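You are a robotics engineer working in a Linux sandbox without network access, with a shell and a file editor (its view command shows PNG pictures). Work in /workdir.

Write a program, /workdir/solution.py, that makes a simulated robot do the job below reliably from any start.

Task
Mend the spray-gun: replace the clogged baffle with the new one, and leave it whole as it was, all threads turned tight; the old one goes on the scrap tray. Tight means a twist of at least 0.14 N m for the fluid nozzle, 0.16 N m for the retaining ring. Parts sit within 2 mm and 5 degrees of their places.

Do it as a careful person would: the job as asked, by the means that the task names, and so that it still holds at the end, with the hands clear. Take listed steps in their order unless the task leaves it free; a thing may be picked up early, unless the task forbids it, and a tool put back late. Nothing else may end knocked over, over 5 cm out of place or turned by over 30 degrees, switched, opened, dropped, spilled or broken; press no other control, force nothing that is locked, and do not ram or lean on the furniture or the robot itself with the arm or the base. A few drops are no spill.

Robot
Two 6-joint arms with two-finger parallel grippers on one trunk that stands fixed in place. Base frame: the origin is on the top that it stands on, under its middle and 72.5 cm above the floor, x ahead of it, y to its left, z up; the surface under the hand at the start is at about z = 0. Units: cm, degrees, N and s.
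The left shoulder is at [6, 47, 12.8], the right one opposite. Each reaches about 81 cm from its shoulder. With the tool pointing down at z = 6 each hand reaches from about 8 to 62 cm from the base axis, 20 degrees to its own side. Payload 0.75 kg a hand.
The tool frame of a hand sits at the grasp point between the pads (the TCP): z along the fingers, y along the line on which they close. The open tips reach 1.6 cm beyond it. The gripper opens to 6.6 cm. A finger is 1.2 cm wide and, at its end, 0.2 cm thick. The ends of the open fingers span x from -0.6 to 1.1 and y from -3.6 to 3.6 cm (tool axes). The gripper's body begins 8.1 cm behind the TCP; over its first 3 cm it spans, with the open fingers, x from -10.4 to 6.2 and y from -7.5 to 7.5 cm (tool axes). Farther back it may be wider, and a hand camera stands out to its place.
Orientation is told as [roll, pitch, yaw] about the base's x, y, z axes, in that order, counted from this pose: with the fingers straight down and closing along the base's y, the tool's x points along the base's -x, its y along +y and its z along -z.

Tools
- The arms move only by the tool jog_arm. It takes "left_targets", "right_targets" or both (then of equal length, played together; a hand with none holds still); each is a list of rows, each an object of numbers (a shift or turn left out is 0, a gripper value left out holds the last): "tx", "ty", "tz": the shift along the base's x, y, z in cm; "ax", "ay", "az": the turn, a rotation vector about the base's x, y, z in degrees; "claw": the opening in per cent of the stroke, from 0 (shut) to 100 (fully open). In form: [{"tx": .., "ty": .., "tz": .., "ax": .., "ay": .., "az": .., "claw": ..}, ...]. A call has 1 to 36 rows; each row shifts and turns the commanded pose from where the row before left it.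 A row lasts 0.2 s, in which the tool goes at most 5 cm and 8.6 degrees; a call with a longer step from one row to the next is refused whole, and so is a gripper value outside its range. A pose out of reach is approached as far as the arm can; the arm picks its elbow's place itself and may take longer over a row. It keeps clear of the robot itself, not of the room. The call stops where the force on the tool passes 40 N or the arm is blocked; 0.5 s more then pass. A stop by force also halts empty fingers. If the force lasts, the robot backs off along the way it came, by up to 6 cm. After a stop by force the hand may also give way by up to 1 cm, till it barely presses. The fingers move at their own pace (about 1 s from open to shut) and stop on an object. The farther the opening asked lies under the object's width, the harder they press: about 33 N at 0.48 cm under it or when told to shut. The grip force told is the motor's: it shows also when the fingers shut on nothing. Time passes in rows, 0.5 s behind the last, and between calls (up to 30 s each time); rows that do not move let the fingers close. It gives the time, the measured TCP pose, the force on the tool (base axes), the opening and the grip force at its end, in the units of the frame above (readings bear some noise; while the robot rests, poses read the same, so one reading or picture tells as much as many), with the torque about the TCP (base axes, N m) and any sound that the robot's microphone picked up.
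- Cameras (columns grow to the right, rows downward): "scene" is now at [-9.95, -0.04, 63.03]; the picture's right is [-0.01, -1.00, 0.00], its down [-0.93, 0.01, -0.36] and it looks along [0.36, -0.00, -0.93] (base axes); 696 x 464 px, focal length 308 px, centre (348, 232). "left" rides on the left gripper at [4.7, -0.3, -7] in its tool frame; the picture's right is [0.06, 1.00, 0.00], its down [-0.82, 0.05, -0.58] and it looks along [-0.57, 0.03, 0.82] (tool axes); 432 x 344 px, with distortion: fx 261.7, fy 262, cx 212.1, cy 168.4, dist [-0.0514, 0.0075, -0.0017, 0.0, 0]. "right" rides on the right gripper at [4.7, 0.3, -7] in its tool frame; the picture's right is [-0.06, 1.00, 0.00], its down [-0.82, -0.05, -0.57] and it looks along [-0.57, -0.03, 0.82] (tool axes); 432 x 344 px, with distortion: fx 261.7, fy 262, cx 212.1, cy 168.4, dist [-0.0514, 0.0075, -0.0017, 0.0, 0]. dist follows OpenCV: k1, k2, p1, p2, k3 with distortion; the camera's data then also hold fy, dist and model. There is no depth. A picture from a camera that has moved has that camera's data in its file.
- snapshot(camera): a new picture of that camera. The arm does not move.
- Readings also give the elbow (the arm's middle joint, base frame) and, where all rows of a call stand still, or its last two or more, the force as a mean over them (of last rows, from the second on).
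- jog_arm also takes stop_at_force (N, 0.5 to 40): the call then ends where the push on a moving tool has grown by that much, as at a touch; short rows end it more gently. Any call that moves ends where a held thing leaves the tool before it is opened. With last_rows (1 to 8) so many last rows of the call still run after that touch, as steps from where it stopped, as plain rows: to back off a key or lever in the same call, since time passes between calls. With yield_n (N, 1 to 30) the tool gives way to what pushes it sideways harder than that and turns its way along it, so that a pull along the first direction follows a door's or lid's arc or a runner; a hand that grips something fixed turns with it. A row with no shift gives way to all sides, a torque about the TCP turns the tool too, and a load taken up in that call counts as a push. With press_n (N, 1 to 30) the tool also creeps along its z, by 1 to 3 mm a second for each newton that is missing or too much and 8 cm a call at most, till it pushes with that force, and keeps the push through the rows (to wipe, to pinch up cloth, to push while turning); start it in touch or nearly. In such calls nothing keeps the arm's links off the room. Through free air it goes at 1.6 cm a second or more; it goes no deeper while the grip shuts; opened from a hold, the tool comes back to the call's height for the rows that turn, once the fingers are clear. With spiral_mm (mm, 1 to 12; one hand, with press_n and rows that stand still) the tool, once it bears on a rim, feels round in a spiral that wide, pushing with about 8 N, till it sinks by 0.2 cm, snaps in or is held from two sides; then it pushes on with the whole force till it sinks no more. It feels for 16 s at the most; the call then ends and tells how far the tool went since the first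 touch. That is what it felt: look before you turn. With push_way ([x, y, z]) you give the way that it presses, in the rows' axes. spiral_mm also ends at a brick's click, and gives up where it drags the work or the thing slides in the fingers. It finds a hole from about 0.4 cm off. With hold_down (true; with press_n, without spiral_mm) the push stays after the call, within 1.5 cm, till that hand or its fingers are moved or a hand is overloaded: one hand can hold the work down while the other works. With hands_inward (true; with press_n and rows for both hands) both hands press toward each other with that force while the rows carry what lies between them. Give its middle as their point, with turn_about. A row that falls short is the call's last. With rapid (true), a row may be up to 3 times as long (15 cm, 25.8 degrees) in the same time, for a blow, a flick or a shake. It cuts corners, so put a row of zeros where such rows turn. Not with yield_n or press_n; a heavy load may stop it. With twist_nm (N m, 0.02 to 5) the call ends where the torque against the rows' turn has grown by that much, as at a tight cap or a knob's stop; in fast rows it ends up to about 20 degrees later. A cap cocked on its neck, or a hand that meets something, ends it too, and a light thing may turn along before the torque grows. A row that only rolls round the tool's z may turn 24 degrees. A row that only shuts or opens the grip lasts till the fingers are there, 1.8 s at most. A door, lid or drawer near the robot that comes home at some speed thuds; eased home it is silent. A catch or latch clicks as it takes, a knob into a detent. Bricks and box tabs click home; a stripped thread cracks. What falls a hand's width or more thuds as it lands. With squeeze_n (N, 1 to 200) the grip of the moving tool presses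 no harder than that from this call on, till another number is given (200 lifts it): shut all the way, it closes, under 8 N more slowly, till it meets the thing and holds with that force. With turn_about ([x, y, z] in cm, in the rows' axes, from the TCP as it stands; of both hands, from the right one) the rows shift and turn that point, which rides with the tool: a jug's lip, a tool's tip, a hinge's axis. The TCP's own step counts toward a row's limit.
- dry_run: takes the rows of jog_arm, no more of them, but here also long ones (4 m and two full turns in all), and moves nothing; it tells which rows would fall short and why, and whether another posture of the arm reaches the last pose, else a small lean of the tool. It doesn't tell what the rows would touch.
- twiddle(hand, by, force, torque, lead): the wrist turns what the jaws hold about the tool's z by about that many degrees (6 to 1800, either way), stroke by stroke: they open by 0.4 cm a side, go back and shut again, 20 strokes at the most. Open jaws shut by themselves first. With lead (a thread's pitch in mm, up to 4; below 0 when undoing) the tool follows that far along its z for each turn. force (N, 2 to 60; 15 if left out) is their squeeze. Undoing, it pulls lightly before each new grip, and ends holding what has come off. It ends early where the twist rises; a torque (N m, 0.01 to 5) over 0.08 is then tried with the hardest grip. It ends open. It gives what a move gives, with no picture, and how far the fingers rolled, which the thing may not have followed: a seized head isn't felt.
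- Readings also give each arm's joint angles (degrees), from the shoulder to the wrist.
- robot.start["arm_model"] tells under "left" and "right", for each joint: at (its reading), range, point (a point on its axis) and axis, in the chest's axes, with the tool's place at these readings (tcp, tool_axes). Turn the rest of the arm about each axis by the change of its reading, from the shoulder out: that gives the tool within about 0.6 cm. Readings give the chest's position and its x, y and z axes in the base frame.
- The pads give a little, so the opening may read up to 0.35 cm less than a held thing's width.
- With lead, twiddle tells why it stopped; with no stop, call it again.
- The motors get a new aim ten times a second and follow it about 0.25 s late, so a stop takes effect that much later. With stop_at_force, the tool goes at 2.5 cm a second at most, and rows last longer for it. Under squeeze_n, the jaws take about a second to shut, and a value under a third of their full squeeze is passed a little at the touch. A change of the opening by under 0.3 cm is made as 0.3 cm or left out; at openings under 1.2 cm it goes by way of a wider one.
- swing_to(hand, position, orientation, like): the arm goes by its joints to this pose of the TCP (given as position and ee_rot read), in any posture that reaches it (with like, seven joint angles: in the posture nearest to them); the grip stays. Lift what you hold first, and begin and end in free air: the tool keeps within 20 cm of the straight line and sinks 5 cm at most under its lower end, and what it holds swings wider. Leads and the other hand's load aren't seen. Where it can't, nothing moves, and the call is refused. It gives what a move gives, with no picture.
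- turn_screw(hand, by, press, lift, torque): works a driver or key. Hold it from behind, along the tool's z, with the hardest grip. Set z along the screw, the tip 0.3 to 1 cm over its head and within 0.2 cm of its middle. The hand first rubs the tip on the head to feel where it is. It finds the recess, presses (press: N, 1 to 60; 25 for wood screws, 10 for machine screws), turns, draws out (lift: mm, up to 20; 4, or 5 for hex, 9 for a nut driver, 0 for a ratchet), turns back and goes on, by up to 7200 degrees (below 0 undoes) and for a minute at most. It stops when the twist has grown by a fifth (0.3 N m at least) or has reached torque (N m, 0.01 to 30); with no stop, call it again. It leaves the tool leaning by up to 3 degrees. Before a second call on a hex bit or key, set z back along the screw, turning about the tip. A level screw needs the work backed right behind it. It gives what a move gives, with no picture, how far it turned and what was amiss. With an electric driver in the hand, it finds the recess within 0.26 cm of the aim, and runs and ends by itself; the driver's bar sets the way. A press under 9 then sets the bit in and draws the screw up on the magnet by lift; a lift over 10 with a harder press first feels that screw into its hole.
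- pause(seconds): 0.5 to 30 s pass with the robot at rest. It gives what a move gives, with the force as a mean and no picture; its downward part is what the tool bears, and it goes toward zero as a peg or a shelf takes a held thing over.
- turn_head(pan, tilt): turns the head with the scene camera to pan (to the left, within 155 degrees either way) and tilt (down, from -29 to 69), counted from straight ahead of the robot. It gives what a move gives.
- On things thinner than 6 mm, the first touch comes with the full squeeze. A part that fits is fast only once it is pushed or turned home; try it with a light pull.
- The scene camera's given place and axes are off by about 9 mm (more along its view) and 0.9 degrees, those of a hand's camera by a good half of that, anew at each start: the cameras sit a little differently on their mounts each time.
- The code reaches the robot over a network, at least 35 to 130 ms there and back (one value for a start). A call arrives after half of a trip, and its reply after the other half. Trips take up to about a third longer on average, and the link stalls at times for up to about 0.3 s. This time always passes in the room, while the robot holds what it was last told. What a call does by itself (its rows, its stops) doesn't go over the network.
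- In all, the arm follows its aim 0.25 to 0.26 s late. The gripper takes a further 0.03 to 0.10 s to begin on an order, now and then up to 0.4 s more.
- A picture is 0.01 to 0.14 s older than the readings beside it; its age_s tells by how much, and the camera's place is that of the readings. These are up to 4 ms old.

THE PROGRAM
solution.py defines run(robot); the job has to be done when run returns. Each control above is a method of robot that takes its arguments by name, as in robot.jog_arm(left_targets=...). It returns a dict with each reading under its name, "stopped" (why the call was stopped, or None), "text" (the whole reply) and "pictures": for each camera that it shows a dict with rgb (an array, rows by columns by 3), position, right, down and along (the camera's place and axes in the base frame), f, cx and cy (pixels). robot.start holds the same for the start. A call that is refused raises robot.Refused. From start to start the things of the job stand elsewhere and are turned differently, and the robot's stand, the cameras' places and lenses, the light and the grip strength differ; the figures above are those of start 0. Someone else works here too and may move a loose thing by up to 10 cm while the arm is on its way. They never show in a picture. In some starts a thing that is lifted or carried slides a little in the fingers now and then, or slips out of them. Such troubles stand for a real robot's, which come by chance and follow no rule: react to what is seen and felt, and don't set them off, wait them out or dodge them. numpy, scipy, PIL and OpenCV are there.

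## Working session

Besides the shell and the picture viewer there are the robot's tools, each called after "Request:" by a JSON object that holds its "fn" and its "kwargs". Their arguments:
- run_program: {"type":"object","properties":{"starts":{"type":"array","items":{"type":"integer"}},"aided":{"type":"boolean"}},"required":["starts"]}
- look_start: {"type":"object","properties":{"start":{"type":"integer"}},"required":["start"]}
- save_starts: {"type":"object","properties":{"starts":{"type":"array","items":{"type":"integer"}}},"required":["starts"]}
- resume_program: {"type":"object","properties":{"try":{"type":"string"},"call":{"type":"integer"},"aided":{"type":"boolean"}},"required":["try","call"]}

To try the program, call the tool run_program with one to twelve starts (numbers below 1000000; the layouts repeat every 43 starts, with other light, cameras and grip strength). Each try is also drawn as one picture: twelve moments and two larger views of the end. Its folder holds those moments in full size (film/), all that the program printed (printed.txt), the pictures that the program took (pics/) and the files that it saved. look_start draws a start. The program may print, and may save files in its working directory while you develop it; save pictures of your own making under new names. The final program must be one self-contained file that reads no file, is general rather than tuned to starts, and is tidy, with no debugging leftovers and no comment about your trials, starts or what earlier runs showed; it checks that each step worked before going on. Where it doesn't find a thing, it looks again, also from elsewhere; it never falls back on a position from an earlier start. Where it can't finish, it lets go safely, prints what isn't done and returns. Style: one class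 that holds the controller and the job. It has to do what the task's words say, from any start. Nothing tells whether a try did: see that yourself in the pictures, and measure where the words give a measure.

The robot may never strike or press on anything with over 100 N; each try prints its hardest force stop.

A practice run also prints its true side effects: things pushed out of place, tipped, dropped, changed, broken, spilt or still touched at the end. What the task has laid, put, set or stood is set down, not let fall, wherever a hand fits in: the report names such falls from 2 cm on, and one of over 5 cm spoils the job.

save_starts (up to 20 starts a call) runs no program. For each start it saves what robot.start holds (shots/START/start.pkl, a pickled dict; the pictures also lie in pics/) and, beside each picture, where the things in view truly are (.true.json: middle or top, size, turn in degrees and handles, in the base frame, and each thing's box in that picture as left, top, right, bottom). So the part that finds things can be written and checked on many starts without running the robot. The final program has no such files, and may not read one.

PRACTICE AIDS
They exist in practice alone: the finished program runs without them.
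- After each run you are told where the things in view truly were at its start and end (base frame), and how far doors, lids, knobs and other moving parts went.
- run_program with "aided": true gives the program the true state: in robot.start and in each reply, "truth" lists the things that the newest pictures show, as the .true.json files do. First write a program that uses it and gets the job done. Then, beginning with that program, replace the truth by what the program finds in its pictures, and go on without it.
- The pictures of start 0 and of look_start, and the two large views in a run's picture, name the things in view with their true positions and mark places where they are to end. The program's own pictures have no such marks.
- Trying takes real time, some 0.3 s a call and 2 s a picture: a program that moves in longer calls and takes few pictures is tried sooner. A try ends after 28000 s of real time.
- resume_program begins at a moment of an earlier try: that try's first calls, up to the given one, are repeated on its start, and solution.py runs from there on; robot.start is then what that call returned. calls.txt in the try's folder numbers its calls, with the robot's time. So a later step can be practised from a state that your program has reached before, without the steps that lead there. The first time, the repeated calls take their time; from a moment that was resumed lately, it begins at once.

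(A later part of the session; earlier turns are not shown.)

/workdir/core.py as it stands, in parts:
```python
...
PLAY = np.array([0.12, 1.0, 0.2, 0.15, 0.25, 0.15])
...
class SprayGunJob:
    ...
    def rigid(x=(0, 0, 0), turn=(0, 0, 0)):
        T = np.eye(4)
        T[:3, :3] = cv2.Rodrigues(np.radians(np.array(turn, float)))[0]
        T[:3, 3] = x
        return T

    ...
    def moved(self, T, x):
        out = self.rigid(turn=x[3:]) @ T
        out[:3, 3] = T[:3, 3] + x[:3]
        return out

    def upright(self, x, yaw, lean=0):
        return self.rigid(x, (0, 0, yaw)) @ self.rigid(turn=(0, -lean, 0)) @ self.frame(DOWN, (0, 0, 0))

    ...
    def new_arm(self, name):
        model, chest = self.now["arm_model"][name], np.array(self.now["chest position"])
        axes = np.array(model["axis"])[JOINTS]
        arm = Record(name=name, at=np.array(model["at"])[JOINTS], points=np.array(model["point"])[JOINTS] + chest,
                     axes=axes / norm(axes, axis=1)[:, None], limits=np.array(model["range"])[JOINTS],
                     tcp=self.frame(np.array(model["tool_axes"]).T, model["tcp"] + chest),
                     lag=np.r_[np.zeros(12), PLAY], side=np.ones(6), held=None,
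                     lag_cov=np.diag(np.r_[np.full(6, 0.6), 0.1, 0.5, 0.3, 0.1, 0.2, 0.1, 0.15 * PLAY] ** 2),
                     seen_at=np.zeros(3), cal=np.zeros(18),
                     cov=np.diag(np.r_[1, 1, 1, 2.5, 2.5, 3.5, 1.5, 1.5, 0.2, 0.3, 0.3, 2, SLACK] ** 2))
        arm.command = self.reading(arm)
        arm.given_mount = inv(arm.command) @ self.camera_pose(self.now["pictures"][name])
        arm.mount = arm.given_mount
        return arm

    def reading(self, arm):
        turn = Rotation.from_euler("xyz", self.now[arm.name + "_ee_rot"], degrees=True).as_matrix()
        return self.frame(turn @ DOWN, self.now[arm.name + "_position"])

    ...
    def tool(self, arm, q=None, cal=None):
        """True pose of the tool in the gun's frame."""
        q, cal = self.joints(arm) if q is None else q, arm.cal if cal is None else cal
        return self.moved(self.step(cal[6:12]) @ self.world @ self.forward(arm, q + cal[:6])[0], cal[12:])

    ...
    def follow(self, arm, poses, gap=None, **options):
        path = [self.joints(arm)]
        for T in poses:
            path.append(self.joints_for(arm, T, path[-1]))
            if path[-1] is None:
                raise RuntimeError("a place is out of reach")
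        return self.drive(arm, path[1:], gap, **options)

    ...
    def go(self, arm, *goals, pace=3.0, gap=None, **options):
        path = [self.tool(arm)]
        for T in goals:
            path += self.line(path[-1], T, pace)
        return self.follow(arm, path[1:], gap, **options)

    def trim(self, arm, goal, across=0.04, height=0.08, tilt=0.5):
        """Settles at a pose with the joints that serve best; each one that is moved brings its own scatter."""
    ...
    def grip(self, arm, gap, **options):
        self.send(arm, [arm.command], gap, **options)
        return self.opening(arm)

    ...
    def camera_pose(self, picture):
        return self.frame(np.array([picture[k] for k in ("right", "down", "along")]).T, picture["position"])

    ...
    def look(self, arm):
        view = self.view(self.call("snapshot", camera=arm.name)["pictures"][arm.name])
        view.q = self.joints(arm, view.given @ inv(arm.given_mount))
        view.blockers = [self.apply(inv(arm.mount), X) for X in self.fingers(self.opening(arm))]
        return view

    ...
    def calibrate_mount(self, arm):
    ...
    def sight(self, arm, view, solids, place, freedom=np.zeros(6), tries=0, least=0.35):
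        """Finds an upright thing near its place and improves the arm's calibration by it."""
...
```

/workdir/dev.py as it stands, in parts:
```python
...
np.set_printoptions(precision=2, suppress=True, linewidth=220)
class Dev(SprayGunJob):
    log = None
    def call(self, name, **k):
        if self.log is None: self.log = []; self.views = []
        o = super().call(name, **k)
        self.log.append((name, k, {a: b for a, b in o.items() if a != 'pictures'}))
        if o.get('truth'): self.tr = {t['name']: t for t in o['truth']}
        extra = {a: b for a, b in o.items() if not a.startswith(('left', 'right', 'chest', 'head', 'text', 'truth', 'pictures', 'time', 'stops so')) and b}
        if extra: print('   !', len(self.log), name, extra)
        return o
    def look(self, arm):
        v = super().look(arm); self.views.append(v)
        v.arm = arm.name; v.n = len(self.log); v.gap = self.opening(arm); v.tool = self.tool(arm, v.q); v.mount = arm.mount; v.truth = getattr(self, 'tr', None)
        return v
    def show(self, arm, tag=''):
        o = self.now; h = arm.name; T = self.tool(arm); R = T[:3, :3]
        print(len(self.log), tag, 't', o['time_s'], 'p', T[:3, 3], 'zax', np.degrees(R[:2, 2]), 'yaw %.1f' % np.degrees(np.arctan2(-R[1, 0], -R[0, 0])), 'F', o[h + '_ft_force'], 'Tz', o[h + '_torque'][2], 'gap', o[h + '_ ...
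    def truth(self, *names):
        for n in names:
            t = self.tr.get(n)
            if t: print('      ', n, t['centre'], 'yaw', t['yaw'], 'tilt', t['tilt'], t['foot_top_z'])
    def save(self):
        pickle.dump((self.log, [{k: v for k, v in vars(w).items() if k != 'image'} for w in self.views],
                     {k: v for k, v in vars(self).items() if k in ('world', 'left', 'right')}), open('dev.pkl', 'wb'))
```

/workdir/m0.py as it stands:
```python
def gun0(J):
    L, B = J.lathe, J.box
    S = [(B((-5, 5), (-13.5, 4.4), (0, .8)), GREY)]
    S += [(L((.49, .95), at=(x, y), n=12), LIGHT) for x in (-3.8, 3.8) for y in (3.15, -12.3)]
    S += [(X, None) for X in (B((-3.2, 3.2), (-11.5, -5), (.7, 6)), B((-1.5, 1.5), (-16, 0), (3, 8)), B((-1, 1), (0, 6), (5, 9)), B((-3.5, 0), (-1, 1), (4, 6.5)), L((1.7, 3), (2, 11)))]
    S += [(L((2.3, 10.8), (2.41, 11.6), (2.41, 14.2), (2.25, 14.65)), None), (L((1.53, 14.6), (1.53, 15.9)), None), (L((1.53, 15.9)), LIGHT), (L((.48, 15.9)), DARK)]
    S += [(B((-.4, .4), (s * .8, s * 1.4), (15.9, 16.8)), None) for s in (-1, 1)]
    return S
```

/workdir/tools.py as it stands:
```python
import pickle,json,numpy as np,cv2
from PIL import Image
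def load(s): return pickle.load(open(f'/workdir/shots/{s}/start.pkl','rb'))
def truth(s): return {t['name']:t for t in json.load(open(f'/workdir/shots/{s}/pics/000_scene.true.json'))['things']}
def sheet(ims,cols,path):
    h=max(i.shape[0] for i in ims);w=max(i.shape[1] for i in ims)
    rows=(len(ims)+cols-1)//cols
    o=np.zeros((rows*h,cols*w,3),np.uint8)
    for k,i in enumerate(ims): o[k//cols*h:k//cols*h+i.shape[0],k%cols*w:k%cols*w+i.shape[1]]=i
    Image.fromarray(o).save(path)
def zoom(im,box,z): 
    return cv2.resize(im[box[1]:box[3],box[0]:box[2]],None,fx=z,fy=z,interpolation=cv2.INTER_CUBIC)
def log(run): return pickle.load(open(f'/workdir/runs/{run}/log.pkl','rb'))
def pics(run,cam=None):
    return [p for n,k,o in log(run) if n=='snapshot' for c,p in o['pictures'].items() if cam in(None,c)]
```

Request:
{"fn": "run_program", "kwargs": {"starts": [1,12,0,6], "aided": true}}

```text
start 1: the program ran to its end; ended at 122 s after 84 calls; force stops 0; side effects: none; picture: runs/011_start1/film.png
truly, at the start (base frame, cm): new baffle middle [21.4, -4.4, 0.6], turned -42.0 degrees; air cap middle [12.0, 4.0, 15.3], turned -90.0 degrees; retaining ring middle [12.0, 4.0, 12.7], turned -90.0 degrees; scrap tray middle [4.2, -21.0, 1.4], turned -138.0 degrees; leaflet middle [40.6, -0.7, 13.3], turned -85.0 degrees
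truly, at the end (base frame, cm): new baffle middle [21.4, -4.4, 0.6], turned -42.0 degrees; retaining ring middle [12.0, 4.0, 12.7], turned -90.0 degrees; scrap tray middle [4.2, -21.0, 1.4], turned -138.0 degrees; leaflet middle [40.6, -0.7, 13.3], turned -85.0 degrees
.1  -0.  ] lag [ 0.13 -0.13  0.09 -0.09  0.04  0.05 -0.04 -1.14  0.04  0.01  0.12  0.11] 0.9190902912767793 [0.5, -1.7, 2.7]
 64  94.5 j2     calls 64 miss [ 0.03  0.01  0.09 -0.1  -0.   -0.  ] lag [ 0.13 -0.15  0.08 -0.09  0.04  0.05 -0.04 -1.13  0.04  0.01  0.13  0.11] 0.9265888800803956 [-0.7, 3.5, -0.9]
 65  95.3 j2     calls 65 miss [ 0.   -0.    0.03 -0.   -0.   -0.  ] lag [ 0.14 -0.18  0.08 -0.09  0.04  0.06 -0.05 -1.13  0.04  0.01  0.13  0.11] 0.9348658635598386 [-0.4, 2.2, 1.2]
 66  96.2 j2     calls 66 miss [-0.01  0.07  0.12 -0.1  -0.    0.  ] lag [ 0.14 -0.17  0.07 -0.09  0.04  0.06 -0.05 -1.13  0.04  0.01  0.14  0.11] 0.9347714044205757 [-0.2, 1.3, 2.1]
 68 101.0 table  calls 1 miss [-0.27 -0.14 -0.28  0.2   0.   -0.1 ] lag [ 0.13 -0.19 -0.21 -0.07  0.27  0.03  0.02 -0.93  0.04 -0.18  0.27  0.19] 0.9447693633018256 [0.2, -1.3, 2.2]
 73 105.2  trim  calls 5 miss [ 0.   -0.04  0.06 -0.1  -0.1  -0.  ] lag [ 0.08 -0.23 -0.26 -0.05  0.25  0.03  0.05 -0.92  0.04 -0.21  0.29  0.16] 0.9450618323713187 [-1.1, 0.3, 1.2]
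 74 107.8  wait  calls 1 miss [-0.01 -0.04  0.08 -0.1  -0.1  -0.  ] lag [ 0.08 -0.23 -0.26 -0.05  0.25  0.03  0.05 -0.92  0.04 -0.21  0.29  0.16] 0.9450618323713187 [-0.6, 1.1, 0.7]
 76 112.9 down   calls 1 miss [-0.01  0.19 -0.09 -0.1  -0.   -0.1 ] lag [ 0.22  0.04 -0.15 -0.05  0.42  0.03  0.07 -1.24 -0.    0.17  0.01  0.03] 0.9508731713603723 [0.3, -8.3, 2.9]
 79 115.5  trim  calls 3 miss [-0.02 -0.03  0.05 -0.1   0.1   0.2 ] lag [ 0.17  0.08 -0.19 -0.05  0.42  0.03  0.06 -1.26 -0.01  0.18 -0.02  0.06] 0.9543930489488003 [0.3, -4.6, 1.0]
 80 118.1  wait  calls 1 miss [-0.07 -0.03  0.05  0.1   0.1   0.2 ] lag [ 0.17  0.08 -0.19 -0.05  0.42  0.03  0.06 -1.26 -0.01  0.18 -0.02  0.06] 0.9543930489488003 [-0.4, -5.4, 1.0]
 81 119.0 j2     calls 81 miss [ 0.04  0.    0.09 -0.   -0.1   0.  ] lag [ 0.18  0.04 -0.21 -0.05  0.42  0.03  0.06 -1.24 -0.01  0.18 -0.01  0.06] 0.963515763435842 [0.0, -1.3, 2.8]
 82 119.8 j2     calls 82 miss [ 0.02 -0.    0.12 -0.   -0.    0.  ] lag [ 0.18 -0.   -0.22 -0.05  0.42  0.03  0.06 -1.24 -0.01  0.18 -0.    0.06] 0.9680797762243496 [0.0, -1.2, 3.6]
 83 120.6 j2     calls 83 miss [-0.03  0.01  0.13 -0.    0.   -0.  ] lag [ 0.19 -0.04 -0.22 -0.05  0.42  0.03  0.06 -1.23 -0.01  0.18  0.01  0.06] 0.9700900014649221 [0.0, -0.9, 3.3]
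 84 121.5 j2     calls 84 miss [-0.    0.1   0.18  0.    0.    0.  ] lag [ 0.19 -0.04 -0.21 -0.05  0.42  0.03  0.06 -1.24 -0.01  0.18  0.01  0.06] 0.9697293376461408 [-0.2, -1.2, 2.1]

start 12: the program ran to its end; ended at 113 s after 78 calls; force stops 0; side effects: none; picture: runs/011_start12/film.png
truly, at the start (base frame, cm): new baffle middle [30.0, 23.5, 0.6], turned 52.0 degrees; air cap middle [27.0, 9.0, 15.3], turned -90.0 degrees; fluid nozzle middle [27.0, 9.0, 14.8], turned -90.0 degrees; retaining ring middle [27.0, 9.0, 12.7], turned -90.0 degrees; scrap tray middle [32.1, -15.6, 1.4], turned -40.0 degrees; leaflet middle [62.0, 15.2, 13.3], turned -93.0 degrees
truly, at the end (base frame, cm): new baffle middle [30.5, 28.6, 0.6], turned 59.0 degrees; air cap middle [27.0, 9.0, 15.3], turned -90.0 degrees; fluid nozzle middle [27.0, 9.0, 14.8], turned -90.0 degrees; retaining ring middle [27.0, 9.0, 12.7], turned -90.0 degrees; scrap tray middle [32.1, -15.6, 1.4], turned -40.0 degrees; leaflet middle [62.0, 15.2, 13.3], turned -93.0 degrees
1   0.  ] lag [ 0.09 -0.21 -0.24 -0.94  0.37  0.03  0.1  -0.98  0.02 -0.17 -0.34  0.04] 0.940802894769697 [-1.4, 2.4, -1.0]
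 56  85.0 j2     calls 56 miss [-0.01 -0.05  0.14 -0.3  -0.2  -0.  ] lag [ 0.09 -0.22 -0.25 -0.94  0.37  0.03  0.1  -0.98  0.02 -0.17 -0.34  0.04] 0.9416295061492029 [-1.0, 2.3, 1.6]
 57  85.8 j2     calls 57 miss [-0.12  0.05  0.26 -0.3   0.1   0.  ] lag [ 0.07 -0.19 -0.23 -0.94  0.37  0.03  0.09 -0.98  0.02 -0.16 -0.34  0.04] 0.9375478712899796 [-3.5, 5.0, -2.1]
 58  86.7 j2     calls 58 miss [-0.04  0.02  0.08 -0.    0.1   0.  ] lag [ 0.09 -0.22 -0.24 -0.94  0.37  0.03  0.09 -0.98  0.02 -0.16 -0.34  0.04] 0.9395610016431959 [0.9, -1.1, 2.5]
 60  91.5 table  calls 1 miss [-0.09 -0.19  0.09  0.3   0.3  -0.  ] lag [ 0.22 -0.38 -0.46 -0.84  0.56  0.01  0.02 -1.07  0.13 -0.29 -0.24  0.18] 0.9459092346590338 [0.2, -1.0, 2.2]
 63  93.8  trim  calls 3 miss [-0.02  0.03 -0.05 -0.1   0.3  -0.1 ] lag [ 0.27 -0.36 -0.41 -0.83  0.54  0.01  0.04 -1.07  0.16 -0.29 -0.21  0.17] 0.9467662345764464 [-4.8, 3.6, -0.6]
 64  96.4  wait  calls 1 miss [-0.1   0.1  -0.11 -0.    0.4  -0.1 ] lag [ 0.27 -0.36 -0.41 -0.83  0.54  0.01  0.04 -1.07  0.16 -0.29 -0.21  0.17] 0.9467662345764464 [-3.5, 3.1, -0.2]
 66 101.5 down   calls 1 miss [ 0.11  0.14  0.04 -0.2  -0.1  -0.2 ] lag [ 0.18 -0.04 -0.57 -0.8   0.57 -0.    0.25 -1.25 -0.04 -0.27 -0.44  0.06] 0.9570752440515511 [5.1, -8.3, 3.1]
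 73 107.4  trim  calls 7 miss [ 0.03 -0.04  0.01  0.   -0.3  -0.1 ] lag [ 0.13 -0.14 -0.4  -0.78  0.6  -0.    0.19 -1.27 -0.04 -0.13 -0.39  0.15] 0.9612458226569078 [2.7, -6.0, 1.0]
 74 109.9  wait  calls 1 miss [ 0.03 -0.    0.01  0.1  -0.2  -0.1 ] lag [ 0.13 -0.14 -0.4  -0.78  0.6  -0.    0.19 -1.27 -0.04 -0.13 -0.39  0.15] 0.9612458226569078 [3.6, -5.2, 2.2]
 75 110.7 j2     calls 75 miss [-0.03  0.01  0.1   0.1   0.1  -0.  ] lag [ 0.17 -0.2  -0.43 -0.78  0.6  -0.01  0.19 -1.24 -0.02 -0.12 -0.36  0.15] 0.9692448219425003 [1.9, -2.4, 3.1]
 76 111.5 j2     calls 76 miss [-0.    0.02  0.12  0.    0.   -0.  ] lag [ 0.18 -0.23 -0.44 -0.78  0.61 -0.01  0.19 -1.23 -0.02 -0.12 -0.35  0.15] 0.9717215063993312 [1.4, -2.1, 3.1]
 77 112.3 j2     calls 77 miss [-0.03  0.03  0.16 -0.1  -0.    0.  ] lag [ 0.19 -0.24 -0.44 -0.77  0.61 -0.01  0.19 -1.23 -0.02 -0.12 -0.35  0.15] 0.9719955736940221 [-1.5, 2.2, 0.7]
 78 113.1 j2     calls 78 miss [-0.03  0.1   0.08  0.1   0.   -0.  ] lag [ 0.19 -0.24 -0.44 -0.77  0.61 -0.01  0.19 -1.23 -0.02 -0.12 -0.35  0.15] 0.9725947199714312 [-0.4, 1.6, 1.1]

start 0: the program ran to its end; ended at 109 s after 75 calls; force stops 0; side effects: none; picture: runs/011_start0/film.png
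truly, at the start (base frame, cm): new baffle middle [7.1, 25.7, 0.6], turned 157.0 degrees; air cap middle [12.0, 9.0, 15.3], turned -90.0 degrees; retaining ring middle [12.0, 9.0, 12.7], turned -90.0 degrees; scrap tray middle [20.8, -19.5, 1.4], turned -122.0 degrees; leaflet middle [38.8, 17.1, 13.3], turned -84.0 degrees
truly, at the end (base frame, cm): new baffle middle [7.1, 25.7, 0.6], turned 157.0 degrees; retaining ring middle [12.0, 9.0, 12.7], turned -90.0 degrees; scrap tray middle [20.8, -19.5, 1.4], turned -122.0 degrees; leaflet middle [38.8, 17.1, 13.3], turned -84.0 degrees
0.    0.  ] lag [ 0.12 -0.29 -0.06 -0.58  0.25  0.22 -0.06 -0.8   0.1   0.12  0.19  0.08] 0.8471786403619138 [-0.9, -0.3, 1.3]
 54  82.8 j2     calls 54 miss [-0.03 -0.03  0.09 -0.2   0.    0.  ] lag [ 0.12 -0.31 -0.06 -0.58  0.25  0.22 -0.05 -0.8   0.1   0.13  0.19  0.08] 0.8496739154328193 [-0.3, 1.8, 1.0]
 55  83.6 j2     calls 55 miss [ 0.01  0.05  0.13 -0.2   0.    0.  ] lag [ 0.13 -0.3  -0.06 -0.58  0.25  0.22 -0.06 -0.8   0.1   0.13  0.19  0.08] 0.8491574772697811 [-0.5, 1.3, 0.3]
 56  84.3 j2     calls 56 miss [ 0.01  0.01  0.12 -0.1  -0.1  -0.  ] lag [ 0.13 -0.32 -0.06 -0.58  0.25  0.22 -0.05 -0.8   0.1   0.12  0.2   0.08] 0.8498423955272665 [-0.6, 2.6, -0.3]
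 58  89.1 table  calls 1 miss [-0.02 -0.13 -0.   -0.1  -0.1  -0.  ] lag [ 0.06 -0.39 -0.41 -0.59  0.53  0.21 -0.17 -0.89  0.17  0.05  0.19  0.19] 0.8513642830874202 [-0.4, -1.1, 2.5]
 59  89.9  trim  calls 1 miss [ 0.04 -0.    0.02  0.1   0.1  -0.1 ] lag [ 0.12 -0.37 -0.4  -0.58  0.51  0.21 -0.16 -0.89  0.17  0.04  0.2   0.18] 0.8513645495767782 [-1.0, 0.9, 0.2]
 60  92.4  wait  calls 1 miss [ 0.05 -0.    0.02  0.1   0.1  -0.1 ] lag [ 0.12 -0.37 -0.4  -0.58  0.51  0.21 -0.16 -0.89  0.17  0.04  0.2   0.18] 0.8513645495767782 [0.9, 0.5, -0.3]
 62  97.4 down   calls 1 miss [-0.    0.19 -0.08  0.1  -0.    0.1 ] lag [ 0.1  -0.19 -0.37 -0.59  0.52  0.2  -0.06 -1.07  0.07  0.06  0.02  0.12] 0.8538847476679029 [1.8, -8.0, 2.1]
 70 103.6  trim  calls 8 miss [ 0.01 -0.   -0.02  0.4   0.3  -0.  ] lag [ 0.13 -0.29 -0.37 -0.59  0.53  0.21 -0.07 -1.07  0.04  0.07  0.03  0.11] 0.851944663309963 [0.3, -2.1, -1.8]
 71 106.1  wait  calls 1 miss [ 0.02 -0.02 -0.05  0.4   0.3  -0.  ] lag [ 0.13 -0.29 -0.37 -0.59  0.53  0.21 -0.07 -1.07  0.04  0.07  0.03  0.11] 0.851944663309963 [0.5, -1.1, -1.1]
 72 106.9 j2     calls 72 miss [ 0.02  0.02  0.16 -0.3   0.    0.  ] lag [ 0.13 -0.28 -0.36 -0.59  0.53  0.21 -0.08 -1.08  0.04  0.07  0.03  0.12] 0.8503552960011086 [0.2, 3.3, -0.9]
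 73 107.7 j2     calls 73 miss [-0.01  0.01  0.19 -0.3  -0.1  -0.  ] lag [ 0.12 -0.27 -0.36 -0.59  0.53  0.21 -0.07 -1.08  0.04  0.07  0.02  0.12] 0.8492971351770675 [0.8, 3.2, -1.1]
 74 108.5 j2     calls 74 miss [-0.01  0.01  0.08 -0.1  -0.    0.  ] lag [ 0.13 -0.29 -0.37 -0.59  0.53  0.21 -0.07 -1.08  0.04  0.07  0.03  0.12] 0.8503041559005403 [0.2, 2.1, 0.2]
 75 109.3 j2     calls 75 miss [-0.01  0.03  0.14 -0.2   0.   -0.  ] lag [ 0.13 -0.28 -0.37 -0.59  0.53  0.21 -0.07 -1.08  0.04  0.07  0.03  0.12] 0.8502218854358885 [0.9, 2.1, 0.6]

start 6: the program ran to its end; ended at 123 s after 90 calls; force stops 0; side effects: none; picture: runs/011_start6/film.png
truly, at the start (base frame, cm): new baffle middle [26.8, 19.7, 0.6], turned 67.0 degrees; air cap middle [27.0, 4.0, 15.3], turned -90.0 degrees; fluid nozzle middle [27.0, 4.0, 14.8], turned -90.0 degrees; retaining ring middle [27.0, 4.0, 12.7], turned -90.0 degrees; scrap tray middle [14.2, -15.5, 1.4], turned 65.0 degrees; leaflet middle [48.7, -8.3, 13.3], turned -83.0 degrees
truly, at the end (base frame, cm): new baffle middle [26.8, 19.7, 0.6], turned 67.0 degrees; air cap middle [27.0, 4.0, 15.3], turned -90.0 degrees; fluid nozzle middle [27.0, 4.0, 14.8], turned -90.0 degrees; retaining ring middle [27.0, 4.0, 12.7], turned -90.0 degrees; scrap tray middle [14.2, -15.5, 1.4], turned 65.0 degrees; leaflet middle [48.7, -8.3, 13.3], turned -83.0 degrees
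.3   0.  ] lag [ 0.09 -0.14 -0.26 -1.09  0.46  0.12 -0.05 -0.96  0.08  0.03 -0.37  0.1 ] 1.0051409201950492 [-2.9, 10.0, -4.4]
 68  95.3 j2     calls 68 miss [-0.    0.02  0.04  0.    0.    0.1 ] lag [ 0.1  -0.17 -0.27 -1.09  0.47  0.12 -0.05 -0.95  0.09  0.03 -0.37  0.1 ] 1.011804472070178 [-1.1, 3.6, -0.5]
 69  96.1 j2     calls 69 miss [-0.    0.    0.01 -0.   -0.   -0.  ] lag [ 0.12 -0.2  -0.28 -1.09  0.47  0.12 -0.05 -0.95  0.1   0.03 -0.36  0.1 ] 1.0172662607995895 [-1.8, 3.9, -0.9]
 70  96.8 j2     calls 70 miss [ 0.01  0.05  0.04 -0.   -0.   -0.  ] lag [ 0.13 -0.21 -0.29 -1.09  0.47  0.12 -0.05 -0.94  0.1   0.03 -0.36  0.1 ] 1.0200020639596168 [0.2, 0.4, 2.1]
 72 101.6 table  calls 1 miss [ 0.06 -0.06 -0.02  0.1   0.    0.  ] lag [ 0.32 -0.31 -0.56 -1.07  0.53  0.1  -0.1  -0.95  0.14  0.05 -0.23  0.23] 1.025082010740031 [0.4, -1.2, 2.8]
 73 102.5  trim  calls 1 miss [-0.03 -0.    0.05  0.3   0.2  -0.4 ] lag [ 0.33 -0.31 -0.52 -1.07  0.52  0.1  -0.09 -0.94  0.15  0.05 -0.22  0.23] 1.0257066800905408 [1.7, -0.8, 1.3]
 74 105.1  wait  calls 1 miss [-0.01  0.    0.08  0.3   0.2  -0.4 ] lag [ 0.33 -0.31 -0.52 -1.07  0.52  0.1  -0.09 -0.94  0.15  0.05 -0.22  0.23] 1.0257066800905408 [1.6, -1.0, 1.1]
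 76 110.2 down   calls 1 miss [-0.03  0.18 -0.01  0.2  -0.2   0.  ] lag [ 0.23 -0.15 -0.33 -1.07  0.56  0.09  0.05 -1.15  0.13  0.1  -0.28  0.18] 1.0310205563708412 [5.6, -10.5, 3.9]
 85 117.2  trim  calls 9 miss [-0.04 -0.01  0.02 -0.2   0.2   0.  ] lag [ 0.24 -0.13 -0.36 -1.06  0.55  0.09  0.06 -1.15  0.13  0.1  -0.27  0.19] 1.032895206927086 [3.6, -7.8, 2.8]
 86 119.7  wait  calls 1 miss [-0.01 -0.04  0.04 -0.2   0.2   0.  ] lag [ 0.24 -0.13 -0.36 -1.06  0.55  0.09  0.06 -1.15  0.13  0.1  -0.27  0.19] 1.032895206927086 [3.2, -7.0, 3.1]
 87 120.5 j2     calls 87 miss [ 0.02  0.04  0.05  0.   -0.1  -0.  ] lag [ 0.25 -0.15 -0.38 -1.07  0.55  0.09  0.06 -1.14  0.14  0.1  -0.26  0.19] 1.0377834247435846 [0.5, -1.1, 2.1]
 88 121.3 j2     calls 88 miss [ 0.04  0.07  0.33 -0.2  -0.3   0.1 ] lag [ 0.24 -0.13 -0.36 -1.07  0.55  0.09  0.06 -1.15  0.13  0.1  -0.27  0.19] 1.0347619479342576 [-2.9, 4.6, -1.6]
 89 122.0 j2     calls 89 miss [-0.02  0.06  0.09  0.1  -0.    0.  ] lag [ 0.25 -0.15 -0.37 -1.07  0.55  0.09  0.06 -1.15  0.14  0.09 -0.26  0.19] 1.0361943934435585 [0.8, -2.8, 2.9]
 90 122.8 j2     calls 90 miss [ 0.01  0.    0.03 -0.   -0.   -0.  ] lag [ 0.27 -0.19 -0.38 -1.06  0.56  0.09  0.06 -1.15  0.14  0.09 -0.25  0.19] 1.0378692924316755 [-0.6, -0.9, 2.6]
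```

```bash
cd /workdir && for s in 1 6; do cut -c1-75 runs/011_start$s/printed.txt | head -42 > tmp/l$s; done; paste tmp/l1 tmp/l6; grep -h trim runs/011_start*/printed.txt | awk '{printf "%s ", $5}'
```

```text
  3   7.1 in     calls 1 miss [-0.08  0.03 -0.09  0.3  -0.    0.4 ] lag [-0	  3   8.0 in     calls 1 miss [-0.11 -0.18  0.29 -0.7  -0.6   0.1 ] lag [-0
  4   8.7 above  calls 1 miss [ 0.15 -0.3   0.7  -0.5   0.2  -0.1 ] lag [ 0	  4   9.6 above  calls 1 miss [ 0.41 -0.09  0.82 -1.1  -0.2   0.3 ] lag [ 0
  5  10.3 down   calls 1 miss [-0.06  0.25 -0.31  0.2  -0.    0.3 ] lag [ 0	  5  11.2 down   calls 1 miss [ 0.    0.23  0.29 -0.3  -0.1   0.3 ] lag [-0
 11  15.3  trim  calls 6 miss [ 0.01  0.03  0.04 -0.5  -0.3  -0.2 ] lag [ 0	  8  13.5  trim  calls 3 miss [ 0.02 -0.02 -0.02  0.1   0.   -0.3 ] lag [-0
 12  17.9  wait  calls 1 miss [-0.    0.03  0.06 -0.5  -0.3  -0.2 ] lag [ 0	  9  16.1  wait  calls 1 miss [ 0.04 -0.04 -0.03  0.1   0.   -0.3 ] lag [-0
 13  20.6 y-30   calls 1 miss [-0.12  0.16  0.08 -0.27  0.73  0.2 ] lag [ 0	 10  18.7 y-30   calls 1 miss [ 0.06 -0.19 -0.03 -0.27 -0.07  0.2 ] lag [-0
 14  23.0 y30    calls 1 miss [-0.08 -0.1  -0.14 -0.92  0.39 -0.  ] lag [ 0	 11  21.1 y30    calls 1 miss [ 0.08 -0.18 -0.37 -0.22 -0.01  0.1 ] lag [-0
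 15  25.2 y80    calls 1 miss [-0.08  0.06 -0.45 -0.79 -0.47  0.2 ] lag [ 0	 12  23.2 y80    calls 1 miss [ 0.07 -0.17 -0.4  -0.21 -0.06  0.1 ] lag [-0
 16  27.5 y30    calls 1 miss [-0.09  0.01  0.12 -1.24  0.55 -0.21] lag [ 0	 13  25.4 y30    calls 1 miss [ 0.03 -0.11 -0.39 -0.05  0.09 -0.2 ] lag [-0
 17  30.0 y-30   calls 1 miss [-0.05  0.18  0.5  -0.69  0.4  -0.2 ] lag [ 0	 14  27.8 y-30   calls 1 miss [-0.02 -0.09 -0.32  0.1   0.17 -0.5 ] lag [-0
 18  32.5 y-90   calls 1 miss [-0.03  0.02  0.61 -1.   -0.3  -0.2 ] lag [ 0	 15  30.2 y-90   calls 1 miss [ 0.02 -0.04  0.12  0.2  -0.2  -0.4 ] lag [-0
 20  34.3 down   calls 1 miss [ 0.04  0.13 -0.14  0.3   0.1  -0.1 ] lag [ 0	 17  31.9 down   calls 1 miss [-0.11  0.16 -0.44  0.2   0.1   0.1 ] lag [-0
 25  38.5  trim  calls 5 miss [-0.01  0.04  0.03  0.4   0.2   0.1 ] lag [ 0	 29  41.4  trim  calls 12 miss [ 0.01  0.01  0.07 -0.8  -0.1  -0.1 ] lag [-
 26  41.1  wait  calls 1 miss [-0.03  0.01  0.04  0.3   0.1  -0.  ] lag [ 0	 30  43.9  wait  calls 1 miss [ 0.01  0.01  0.07 -0.8  -0.1  -0.1 ] lag [-0
 27  43.5 y-30   calls 1 miss [-0.14 -0.2  -0.26 -0.2   0.46  0.1 ] lag [ 0	 31  46.5 y-30   calls 1 miss [-0.09  0.16  0.08 -0.17  0.1   0.2 ] lag [-0
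 28  46.2 y30    calls 1 miss [-0.14 -0.14 -0.52 -0.78  0.36 -0.1 ] lag [ 0	 32  48.9 y30    calls 1 miss [-0.07  0.05 -0.33 -0.41  0.11 -0.  ] lag [-0
 29  48.4 y80    calls 1 miss [-0.06  0.07 -0.71 -0.66 -0.29  0.1 ] lag [ 0	 33  51.1 y80    calls 1 miss [ 0.03  0.21 -0.65 -0.03 -0.2   0.  ] lag [-0
 30  50.6 y30    calls 1 miss [-0.18  0.11 -0.33 -0.92  0.39 -0.2 ] lag [ 0	 34  53.3 y30    calls 1 miss [-0.14  0.08 -0.16 -0.6   0.23 -0.7 ] lag [-0
 31  53.1 y-30   calls 1 miss [-0.15  0.18  0.03 -0.68  0.62 -0.3 ] lag [ 0	 35  55.7 y-30   calls 1 miss [-0.1   0.21  0.3  -0.26  0.15 -0.7 ] lag [-0
 32  55.7 y-90   calls 1 miss [-0.17  0.28  0.54 -0.3  -0.2  -0.4 ] lag [ 0	 36  58.0 y-90   calls 1 miss [ 0.02  0.18  0.47 -0.4  -0.4  -0.3 ] lag [-0
 34  57.6 down   calls 1 miss [-0.04  0.09 -0.1   0.5   0.1  -0.  ] lag [ 0	 38  59.8 down   calls 1 miss [-0.14  0.06  0.01  0.    0.1   0.1 ] lag [ 0
 45  66.7  trim  calls 11 miss [-0.01 -0.03 -0.02  0.4   0.4  -0.  ] lag [ 	 50  69.1  trim  calls 12 miss [ 0.    0.04 -0.2   0.3  -0.3   0.1 ] lag [-
 46  69.3  wait  calls 1 miss [-0.03 -0.01 -0.05  0.5   0.4   0.1 ] lag [ 0	 51  71.7  wait  calls 1 miss [ 0.01  0.04 -0.19  0.3  -0.2   0.1 ] lag [-0
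 48  74.2 table  calls 1 miss [ 0.18 -0.03  0.14  0.1   0.1   0.1 ] lag [ 0	 53  76.6 table  calls 1 miss [0.12 0.08 0.04 0.2  0.4  0.1 ] lag [ 0.3  -0
 53  78.4  trim  calls 5 miss [ 0.01 -0.01  0.03  0.4   0.   -0.1 ] lag [ 0	 55  78.2  trim  calls 2 miss [-0.01 -0.01  0.07  0.4   0.1  -0.1 ] lag [ 0
 54  81.0  wait  calls 1 miss [ 0.   -0.    0.12  0.3   0.   -0.1 ] lag [ 0	 56  80.8  wait  calls 1 miss [ 0.02 -0.03  0.1   0.4   0.1  -0.1 ] lag [ 0
 56  86.0 down   calls 1 miss [ 0.03  0.14 -0.14 -0.1  -0.   -0.1 ] lag [ 0	 58  85.7 down   calls 1 miss [-0.14  0.29 -0.01 -0.1  -0.1  -0.1 ] lag [ 0
 61  90.2  trim  calls 5 miss [-0.03  0.01  0.08 -0.1   0.3   0.  ] lag [ 0	 65  91.2  trim  calls 7 miss [ 0.01  0.04  0.02  0.3   0.1  -0.1 ] lag [ 0
 62  92.8  wait  calls 1 miss [-0.06  0.03  0.01  0.    0.3   0.  ] lag [ 0	 66  93.8  wait  calls 1 miss [ 0.03 -0.    0.01  0.3   0.1  -0.1 ] lag [ 0
 63  93.7 j2     calls 63 miss [-0.02  0.05  0.04  0.2   0.1  -0.  ] lag [ 	 67  94.5 j2     calls 67 miss [ 0.04 -0.09  0.16 -0.6  -0.3   0.  ] lag [ 
 64  94.5 j2     calls 64 miss [ 0.03  0.01  0.09 -0.1  -0.   -0.  ] lag [ 	 68  95.3 j2     calls 68 miss [-0.    0.02  0.04  0.    0.    0.1 ] lag [ 
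 65  95.3 j2     calls 65 miss [ 0.   -0.    0.03 -0.   -0.   -0.  ] lag [ 	 69  96.1 j2     calls 69 miss [-0.    0.    0.01 -0.   -0.   -0.  ] lag [ 
 66  96.2 j2     calls 66 miss [-0.01  0.07  0.12 -0.1  -0.    0.  ] lag [ 	 70  96.8 j2     calls 70 miss [ 0.01  0.05  0.04 -0.   -0.   -0.  ] lag [ 
 68 101.0 table  calls 1 miss [-0.27 -0.14 -0.28  0.2   0.   -0.1 ] lag [ 0	 72 101.6 table  calls 1 miss [ 0.06 -0.06 -0.02  0.1   0.    0.  ] lag [ 0
 73 105.2  trim  calls 5 miss [ 0.   -0.04  0.06 -0.1  -0.1  -0.  ] lag [ 0	 73 102.5  trim  calls 1 miss [-0.03 -0.    0.05  0.3   0.2  -0.4 ] lag [ 0
 74 107.8  wait  calls 1 miss [-0.01 -0.04  0.08 -0.1  -0.1  -0.  ] lag [ 0	 74 105.1  wait  calls 1 miss [-0.01  0.    0.08  0.3   0.2  -0.4 ] lag [ 0
 76 112.9 down   calls 1 miss [-0.01  0.19 -0.09 -0.1  -0.   -0.1 ] lag [ 0	 76 110.2 down   calls 1 miss [-0.03  0.18 -0.01  0.2  -0.2   0.  ] lag [ 0
 79 115.5  trim  calls 3 miss [-0.02 -0.03  0.05 -0.1   0.1   0.2 ] lag [ 0	 85 117.2  trim  calls 9 miss [-0.04 -0.01  0.02 -0.2   0.2   0.  ] lag [ 0
 80 118.1  wait  calls 1 miss [-0.07 -0.03  0.05  0.1   0.1   0.2 ] lag [ 0	 86 119.7  wait  calls 1 miss [-0.01 -0.04  0.04 -0.2   0.2   0.  ] lag [ 0
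 81 119.0 j2     calls 81 miss [ 0.04  0.    0.09 -0.   -0.1   0.  ] lag [ 	 87 120.5 j2     calls 87 miss [ 0.02  0.04  0.05  0.   -0.1  -0.  ] lag [ 
 82 119.8 j2     calls 82 miss [ 0.02 -0.    0.12 -0.   -0.    0.  ] lag [ 	 88 121.3 j2     calls 88 miss [ 0.04  0.07  0.33 -0.2  -0.3   0.1 ] lag [ 
 83 120.6 j2     calls 83 miss [-0.03  0.01  0.13 -0.    0.   -0.  ] lag [ 	 89 122.0 j2     calls 89 miss [-0.02  0.06  0.09  0.1  -0.    0.  ] lag [ 
4 2 3 12 1 1 8 6 5 11 5 5 5 3 6 4 8 2 4 3 7 3 12 12 2 7 1 9 
```

```bash
cd /workdir && python - <<'E'
from tools import *
for s in (0,1,6,12,2,3,4,5,7,8):
    t=load(s); print(s,t['left_position'],t['left_ee_rot'],t['left_joint angles'],t['left_ft_force'],'|',t['right_position'],t['right_ee_rot'])
E
```

```text
0 [34.34, 34.24, 31.99] [0.2, 0.4, 0.0] [24.3, -6.5, 0.0, 79.6, 0.0, 107.3, 24.2] [0.6, 0.0, 0.2] | [30.02, -46.99, 32.6] [0.0, 0.4, -0.2]
1 [30.08, 47.03, 32.62] [0.0, 0.4, -0.1] [-0.1, -19.2, 0.0, 90.8, 0.0, 108.9, -0.3] [0.1, -0.3, -0.2] | [31.36, -35.61, 31.99] [-0.3, 0.4, 0.0]
6 [30.87, 17.45, 31.86] [0.6, 0.5, -0.1] [49.9, 9.2, 0.0, 60.6, 0.0, 111.0, 49.7] [-0.6, 0.7, 0.1] | [27.26, -9.94, 31.83] [-0.6, 0.4, 0.0]
12 [29.82, 19.23, 31.89] [0.6, 0.4, 0.0] [49.4, 4.8, 0.0, 66.5, 0.0, 109.5, 49.3] [0.1, 0.5, -0.3] | [30.06, -47.02, 32.67] [-0.1, 0.3, -0.1]
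2 [27.98, 31.2, 32.02] [0.3, 0.3, 0.0] [35.8, -14.0, 0.0, 87.3, 0.0, 107.2, 35.7] [-0.2, -0.7, -0.1] | [30.06, -46.96, 32.59] [0.1, 0.5, 0.3]
3 [28.05, 21.69, 31.96] [0.4, 0.2, 0.0] [49.0, -1.6, 0.0, 74.2, 0.0, 107.9, 48.9] [0.8, 0.5, -0.4] | [30.07, -46.99, 32.59] [0.1, 0.5, 0.2]
4 [30.92, 17.41, 31.96] [0.5, 0.3, -0.1] [50.0, 9.4, 0.0, 60.1, 0.0, 111.1, 49.8] [0.3, 0.7, 0.1] | [30.04, -46.97, 32.64] [0.0, 0.3, -0.1]
5 [28.78, 20.73, 31.96] [0.4, 0.3, 0.1] [49.1, 0.9, 0.0, 71.2, 0.0, 108.5, 49.1] [0.2, 0.8, 0.0] | [30.05, -47.02, 32.6] [-0.1, 0.5, 0.1]
7 [31.1, 28.06, 34.51] [0.4, 0.4, 0.0] [37.1, -4.0, 0.0, 71.8, 0.0, 112.7, 37.0] [0.0, -0.4, -0.1] | [30.05, -47.02, 32.61] [-0.1, 0.4, -0.2]
8 [31.12, 16.98, 31.95] [0.3, 0.4, -0.2] [50.0, 10.4, 0.0, 58.8, 0.1, 111.4, 49.9] [-0.4, 0.0, 0.4] | [26.94, -10.93, 31.88] [-0.6, 0.3, 0.0]
```

```bash
cd /workdir && python - <<'E'
s=open('core.py').read()
s=s.replace("""        arm.command = self.reading(arm)
        arm.given_mount = inv(arm.command) @ self.camera_pose(self.now["pictures"][name])
""","""        roll, pitch, yaw = 5 * np.round(np.array(self.now[name + "_ee_rot"]) / 5)
        arm.command = self.upright(self.now[name + "_position"], yaw, -pitch)
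        arm.given_mount = inv(self.reading(arm)) @ self.camera_pose(self.now["pictures"][name])
""")
s=s.replace("np.r_[np.full(6, 0.6), 0.1, 0.5, 0.3, 0.1, 0.2, 0.1, 0.15 * PLAY]","np.r_[0.5, 0.5, 0.5, 0.1, 0.1, 0.1, 0.1, 0.5, 0.3, 0.1, 0.2, 0.1, 0.15 * PLAY]")
open('core.py','w').write(s)
s=open('dev.py').read()
s=s.replace("class Dev(SprayGunJob):","""LOG = open('log.txt', 'w')
def say(*a): print(*a, file=LOG, flush=True)
class Dev(SprayGunJob):""").replace("print('   !'","say('   !'").replace("print(len(self.log)","say(len(self.log)").replace("if t: print(","if t: say(")
open('dev.py','w').write(s)
E
cat > e4.py <<'E'
def run(robot):
    J = Dev(robot); A = J.left; U = J.upright
    tr = {t['name']: t for t in robot.start['truth']}
    g = tr['air cap']['centre']
    J.world = J.rigid((-g[0] + .5, -g[1] - .4, 0))
    def survey(z):
        J.go(A, U((0, 0, z + 5), -90)); J.look(A)
        J.go(A, U((-7, 1, z + 4), -10, 20), U((-7, 1, z - 2), -10, 35)); J.look(A)
        J.go(A, U((-5, 5, z + 4), -45), U((0, 7, z + 4), -90), U((0, 6.5, z), -90, 20)); J.look(A)
        J.go(A, U((0, 5, z + 5), -90), U((0, 0, z + 5), -90))
    def reach(T, gap, above=2.5):
        J.go(A, J.moved(T, np.array([0, 0, above, 0, 0, 0])), gap=gap); J.go(A, T, pace=1); J.trim(A, T, .08, .12, .8)
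    def lower(T, over=.5, step=.2):
        z0 = J.tool(A)[2, 3]; F0 = J.now['left_ft_force'][2]
        for z in np.arange(z0 - step, T[2, 3] - over - 1, -step):
            X = T.copy(); X[2, 3] = z
            J.follow(A, [X], free=False); J.show(A, '  lower %.2f' % z)
            if J.tool(A)[2, 3] - z > over: break
    def stroke(z, y0, y1, rise):
        n = int(abs(y1 - y0) / 7.5)
        J.follow(A, [U((0, 0, z + rise * i / n), y0 + (y1 - y0) * i / n) for i in range(1, n + 1)], free=False, slack=True)
    def unscrew(name, z, d, pitch, first):
        for k in range(12):
            T = U((0, 0, z), -100)
            if k: J.go(A, U((0, 0, z), -10), T); J.trim(A, T, .12, .15, 1)
            else: reach(T, d + 1.2, 4)
            J.show(A, 'ready'); J.grip(A, 0); J.show(A, 'grip')
            stroke(z, -100, 80, pitch / 2); J.show(A, 'turned'); J.look(A); J.truth(name)
            z1 = J.tool(A)[2, 3]
            if k >= first:
                for dz in (.3, .6, .9):
                    J.follow(A, [U((0, 0, z1 + dz), 80)], free=False); J.show(A, '  pull')
                    if J.now['left_ft_force'][2] < -14: break
                else:
                    J.look(A); J.truth(name)
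                    J.go(A, U((0, 0, z + 4), 80), pace=.5, free=False); J.go(A, U((0, 0, 22), 80), U((0, 0, 22), -10), U((0, 0, 22), -90)); return
                J.follow(A, [U((0, 0, z1), 80)], free=False, slack=True)
            J.grip(A, d + 1.2); z += pitch / 2
    parked = {}
    def park(name, p, z):
        J.look(A); J.truth(name)
        J.go(A, U((0, 9, 22), -90), U((*p, 12), -90), U((*p, z + 2), -90)); J.look(A)
        T = U((*p, z + .6), -90); J.go(A, T, pace=.6); J.trim(A, T, .15, .2, .8)
        lower(U((*p, z), -90), .35); J.look(A); J.truth(name); parked[name] = J.tool(A)
        J.follow(A, [J.tool(A)], free=False, slack=True)
        J.grip(A, 6.6); J.look(A); J.go(A, U((*p, z + 3), -90)); J.look(A); J.go(A, U((*p, z + 8), -90)); J.look(A); J.truth(name); J.go(A, U((0, 9, 22), -90))
    def take(name, z, d):
        J.go(A, U((0, 0, 20), -90), gap=d + 1.5); J.look(A); reach(U((0, 0, z), -90), d + 1.5); J.show(A, 'ready'); J.look(A); J.grip(A, 0); J.show(A, 'take'); J.look(A); J.truth(name)
        J.go(A, U((0, 0, z + 3.5), -90), pace=.4, free=False); J.show(A, 'lift'); J.look(A); J.go(A, U((0, 0, 22), -90))
    def fetch(name, T, d):
        J.go(A, U((0, 9, 22), -90), J.moved(T, np.array([0, 0, 9, 0, 0, 0])), gap=d + 2); J.look(A); J.truth(name)
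        t = J.tr[name]['centre']; say('  truth rel', t[0] - g[0], t[1] - g[1], 'T', T[:3, 3])
        if norm(np.array([t[0] - g[0], t[1] - g[1]]) - T[:2, 3]) > 1.2 or name == 'new baffle': T[:2, 3] = t[0] - g[0], t[1] - g[1]
        reach(T, d + 2); J.look(A); J.grip(A, 0); J.show(A, 'fetch'); J.look(A)
        J.go(A, J.moved(T, np.array([0, 0, 9, 0, 0, 0])), U((0, 9, 22), -90), U((0, 0, 22), -90)); J.look(A); J.truth(name)
    try:
        J.go(J.right, U((5, -45, 30), 0))
        J.go(A, U((3, 16, 32), -90), U((-3, 19, 16), -90))
        say(J.calibrate_mount(A), J.calibrate_mount(A))
        J.go(A, U((0, 10, 23), -90))
        for p, y in (((0, 4, 22), -90), ((0, 3, 20), -90), ((-4, 0, 23), 0), ((0, -5, 21), 80), ((0, 2, 20), -90), ((0, 0, 19), -90)):
            if y != J.__dict__.get('y', -90): J.go(A, U((0, 0, 23), -5))
            J.y = y
            J.go(A, U(p, y)); P, sc = J.sight(A, J.look(A), gun0(J), np.eye(4), tries=30); say(sc, A.cal)
        say('lag', A.lag)
        unscrew('retaining ring', 13.3, 4.8, .2, 5); park('retaining ring', (-7, 21), 2.5)
        take('air cap', 16.3, 3.1); park('air cap', (-7, 14), 2.5)
        unscrew('fluid nozzle', 15.75, 2.2, .12, 2); park('fluid nozzle', (0, 26), 1.95)
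        survey(15)
        take('seal ring', 14.85, 3.1); park('seal ring', (0, 20), 1.85)
        survey(15)
        take('clogged baffle', 13.7, 3.4); park('clogged baffle', (-8, 27), 1.9)
        survey(15)
        J.go(A, U((-9, 1, 19), 0, 20), U((-12, 1, 9), -10, 35)); J.look(A); J.go(A, U((-12, 1, 20), -10, 20), U((0, 5, 22), -90))
        say('STRIPPED', len(J.log), {k: v[:3, 3] for k, v in parked.items()})
        t = tr['new baffle']['centre']
        fetch('new baffle', U((t[0] - g[0], t[1] - g[1], 1.9), -90), 3.4)
        for name, z, d in (('new baffle', 13.7, 3.4), ('seal ring', 14.85, 3.1), ('fluid nozzle', 15.75, 2.2)):
            if name != 'new baffle': fetch(name, parked[name], d)
            T = U((0, 0, 14.7 + 1.9 + .5), -90); J.go(A, T, pace=1); J.trim(A, T); J.look(A); J.truth(name); J.show(A, 'hover')
            lower(U((0, 0, z), -90), .45, .25); J.look(A); J.truth(name)
            if name == 'fluid nozzle': break
            J.grip(A, d + 1.5); J.look(A); J.truth(name); J.go(A, U((0, 0, 21), -90)); J.look(A)
        z = J.tool(A)[2, 3]
        for k in range(7):
            if k: J.go(A, U((0, 0, z), -10), U((0, 0, z), 80)); J.trim(A, U((0, 0, z), 80), .12, .15, 1); J.grip(A, 0)
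            else: J.follow(A, [U((0, 0, z), -90 + 8.5 * i) for i in range(1, 21)], free=False); J.show(A, 'back'); J.look(A); J.truth('fluid nozzle')
            for y in (80, 35, -10, -55):
                J.follow(A, [U((0, 0, z - .2), y - 7.5 * i) for i in range(1, 7)], free=False); J.show(A, 'screw')
            J.look(A); J.truth('fluid nozzle'); z = max(15.75, z - .06)
            J.grip(A, 3.4)
    finally: J.save()
E
cat core.py dev.py m0.py e4.py > solution.py; python -c "import solution"; rm -f log.txt
```

```text
(no output)
```

Request:
{"fn": "run_program", "kwargs": {"starts": [4,6], "aided": true}}

```text
start 4: the program crashed; ended at 525 s after 461 calls; force stops 115, the hardest at 171 N; side effects: none; picture: runs/012_start4/film.png
truly, at the start (base frame, cm): new baffle middle [15.2, 19.6, 0.6], turned 141.0 degrees; air cap middle [22.0, 9.0, 15.3], turned -90.0 degrees; retaining ring middle [22.0, 9.0, 12.7], turned -90.0 degrees; scrap tray middle [23.4, -20.7, 1.4], turned -59.0 degrees; leaflet middle [51.1, -2.6, 13.3], turned -102.0 degrees
truly, at the end (base frame, cm): new baffle middle [15.3, 19.6, 0.6], turned 138.0 degrees; air cap middle [22.0, 9.0, 15.3], turned -30.0 degrees; retaining ring middle [22.0, 9.0, 13.0], turned 33.0 degrees; scrap tray middle [23.4, -20.7, 1.4], turned -59.0 degrees; leaflet middle [51.1, -2.6, 13.3], turned -102.0 degrees
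Traceback (most recent call last):
  File "solution.py", line 504, in run
    if name != 'new baffle': fetch(name, parked[name], d)
                             ~~~~~^^^^^^^^^^^^^^^^^^^^^^^
  File "solution.py", line 477, in fetch
    t = J.tr[name]['centre']; say('  truth rel', t[0] - g[0], t[1] - g[1], 'T', T[:3, 3])
        ~~~~^^^^^^
KeyError: 'seal ring'

start 6: the program ran to its end; ended at 609 s after 452 calls; force stops 5, the hardest at 59 N; side effects: none; picture: runs/012_start6/film.png
truly, at the start (base frame, cm): new baffle middle [26.8, 19.7, 0.6], turned 67.0 degrees; air cap middle [27.0, 4.0, 15.3], turned -90.0 degrees; fluid nozzle middle [27.0, 4.0, 14.8], turned -90.0 degrees; retaining ring middle [27.0, 4.0, 12.7], turned -90.0 degrees; scrap tray middle [14.2, -15.5, 1.4], turned 65.0 degrees; leaflet middle [48.7, -8.3, 13.3], turned -83.0 degrees
truly, at the end (base frame, cm):
```

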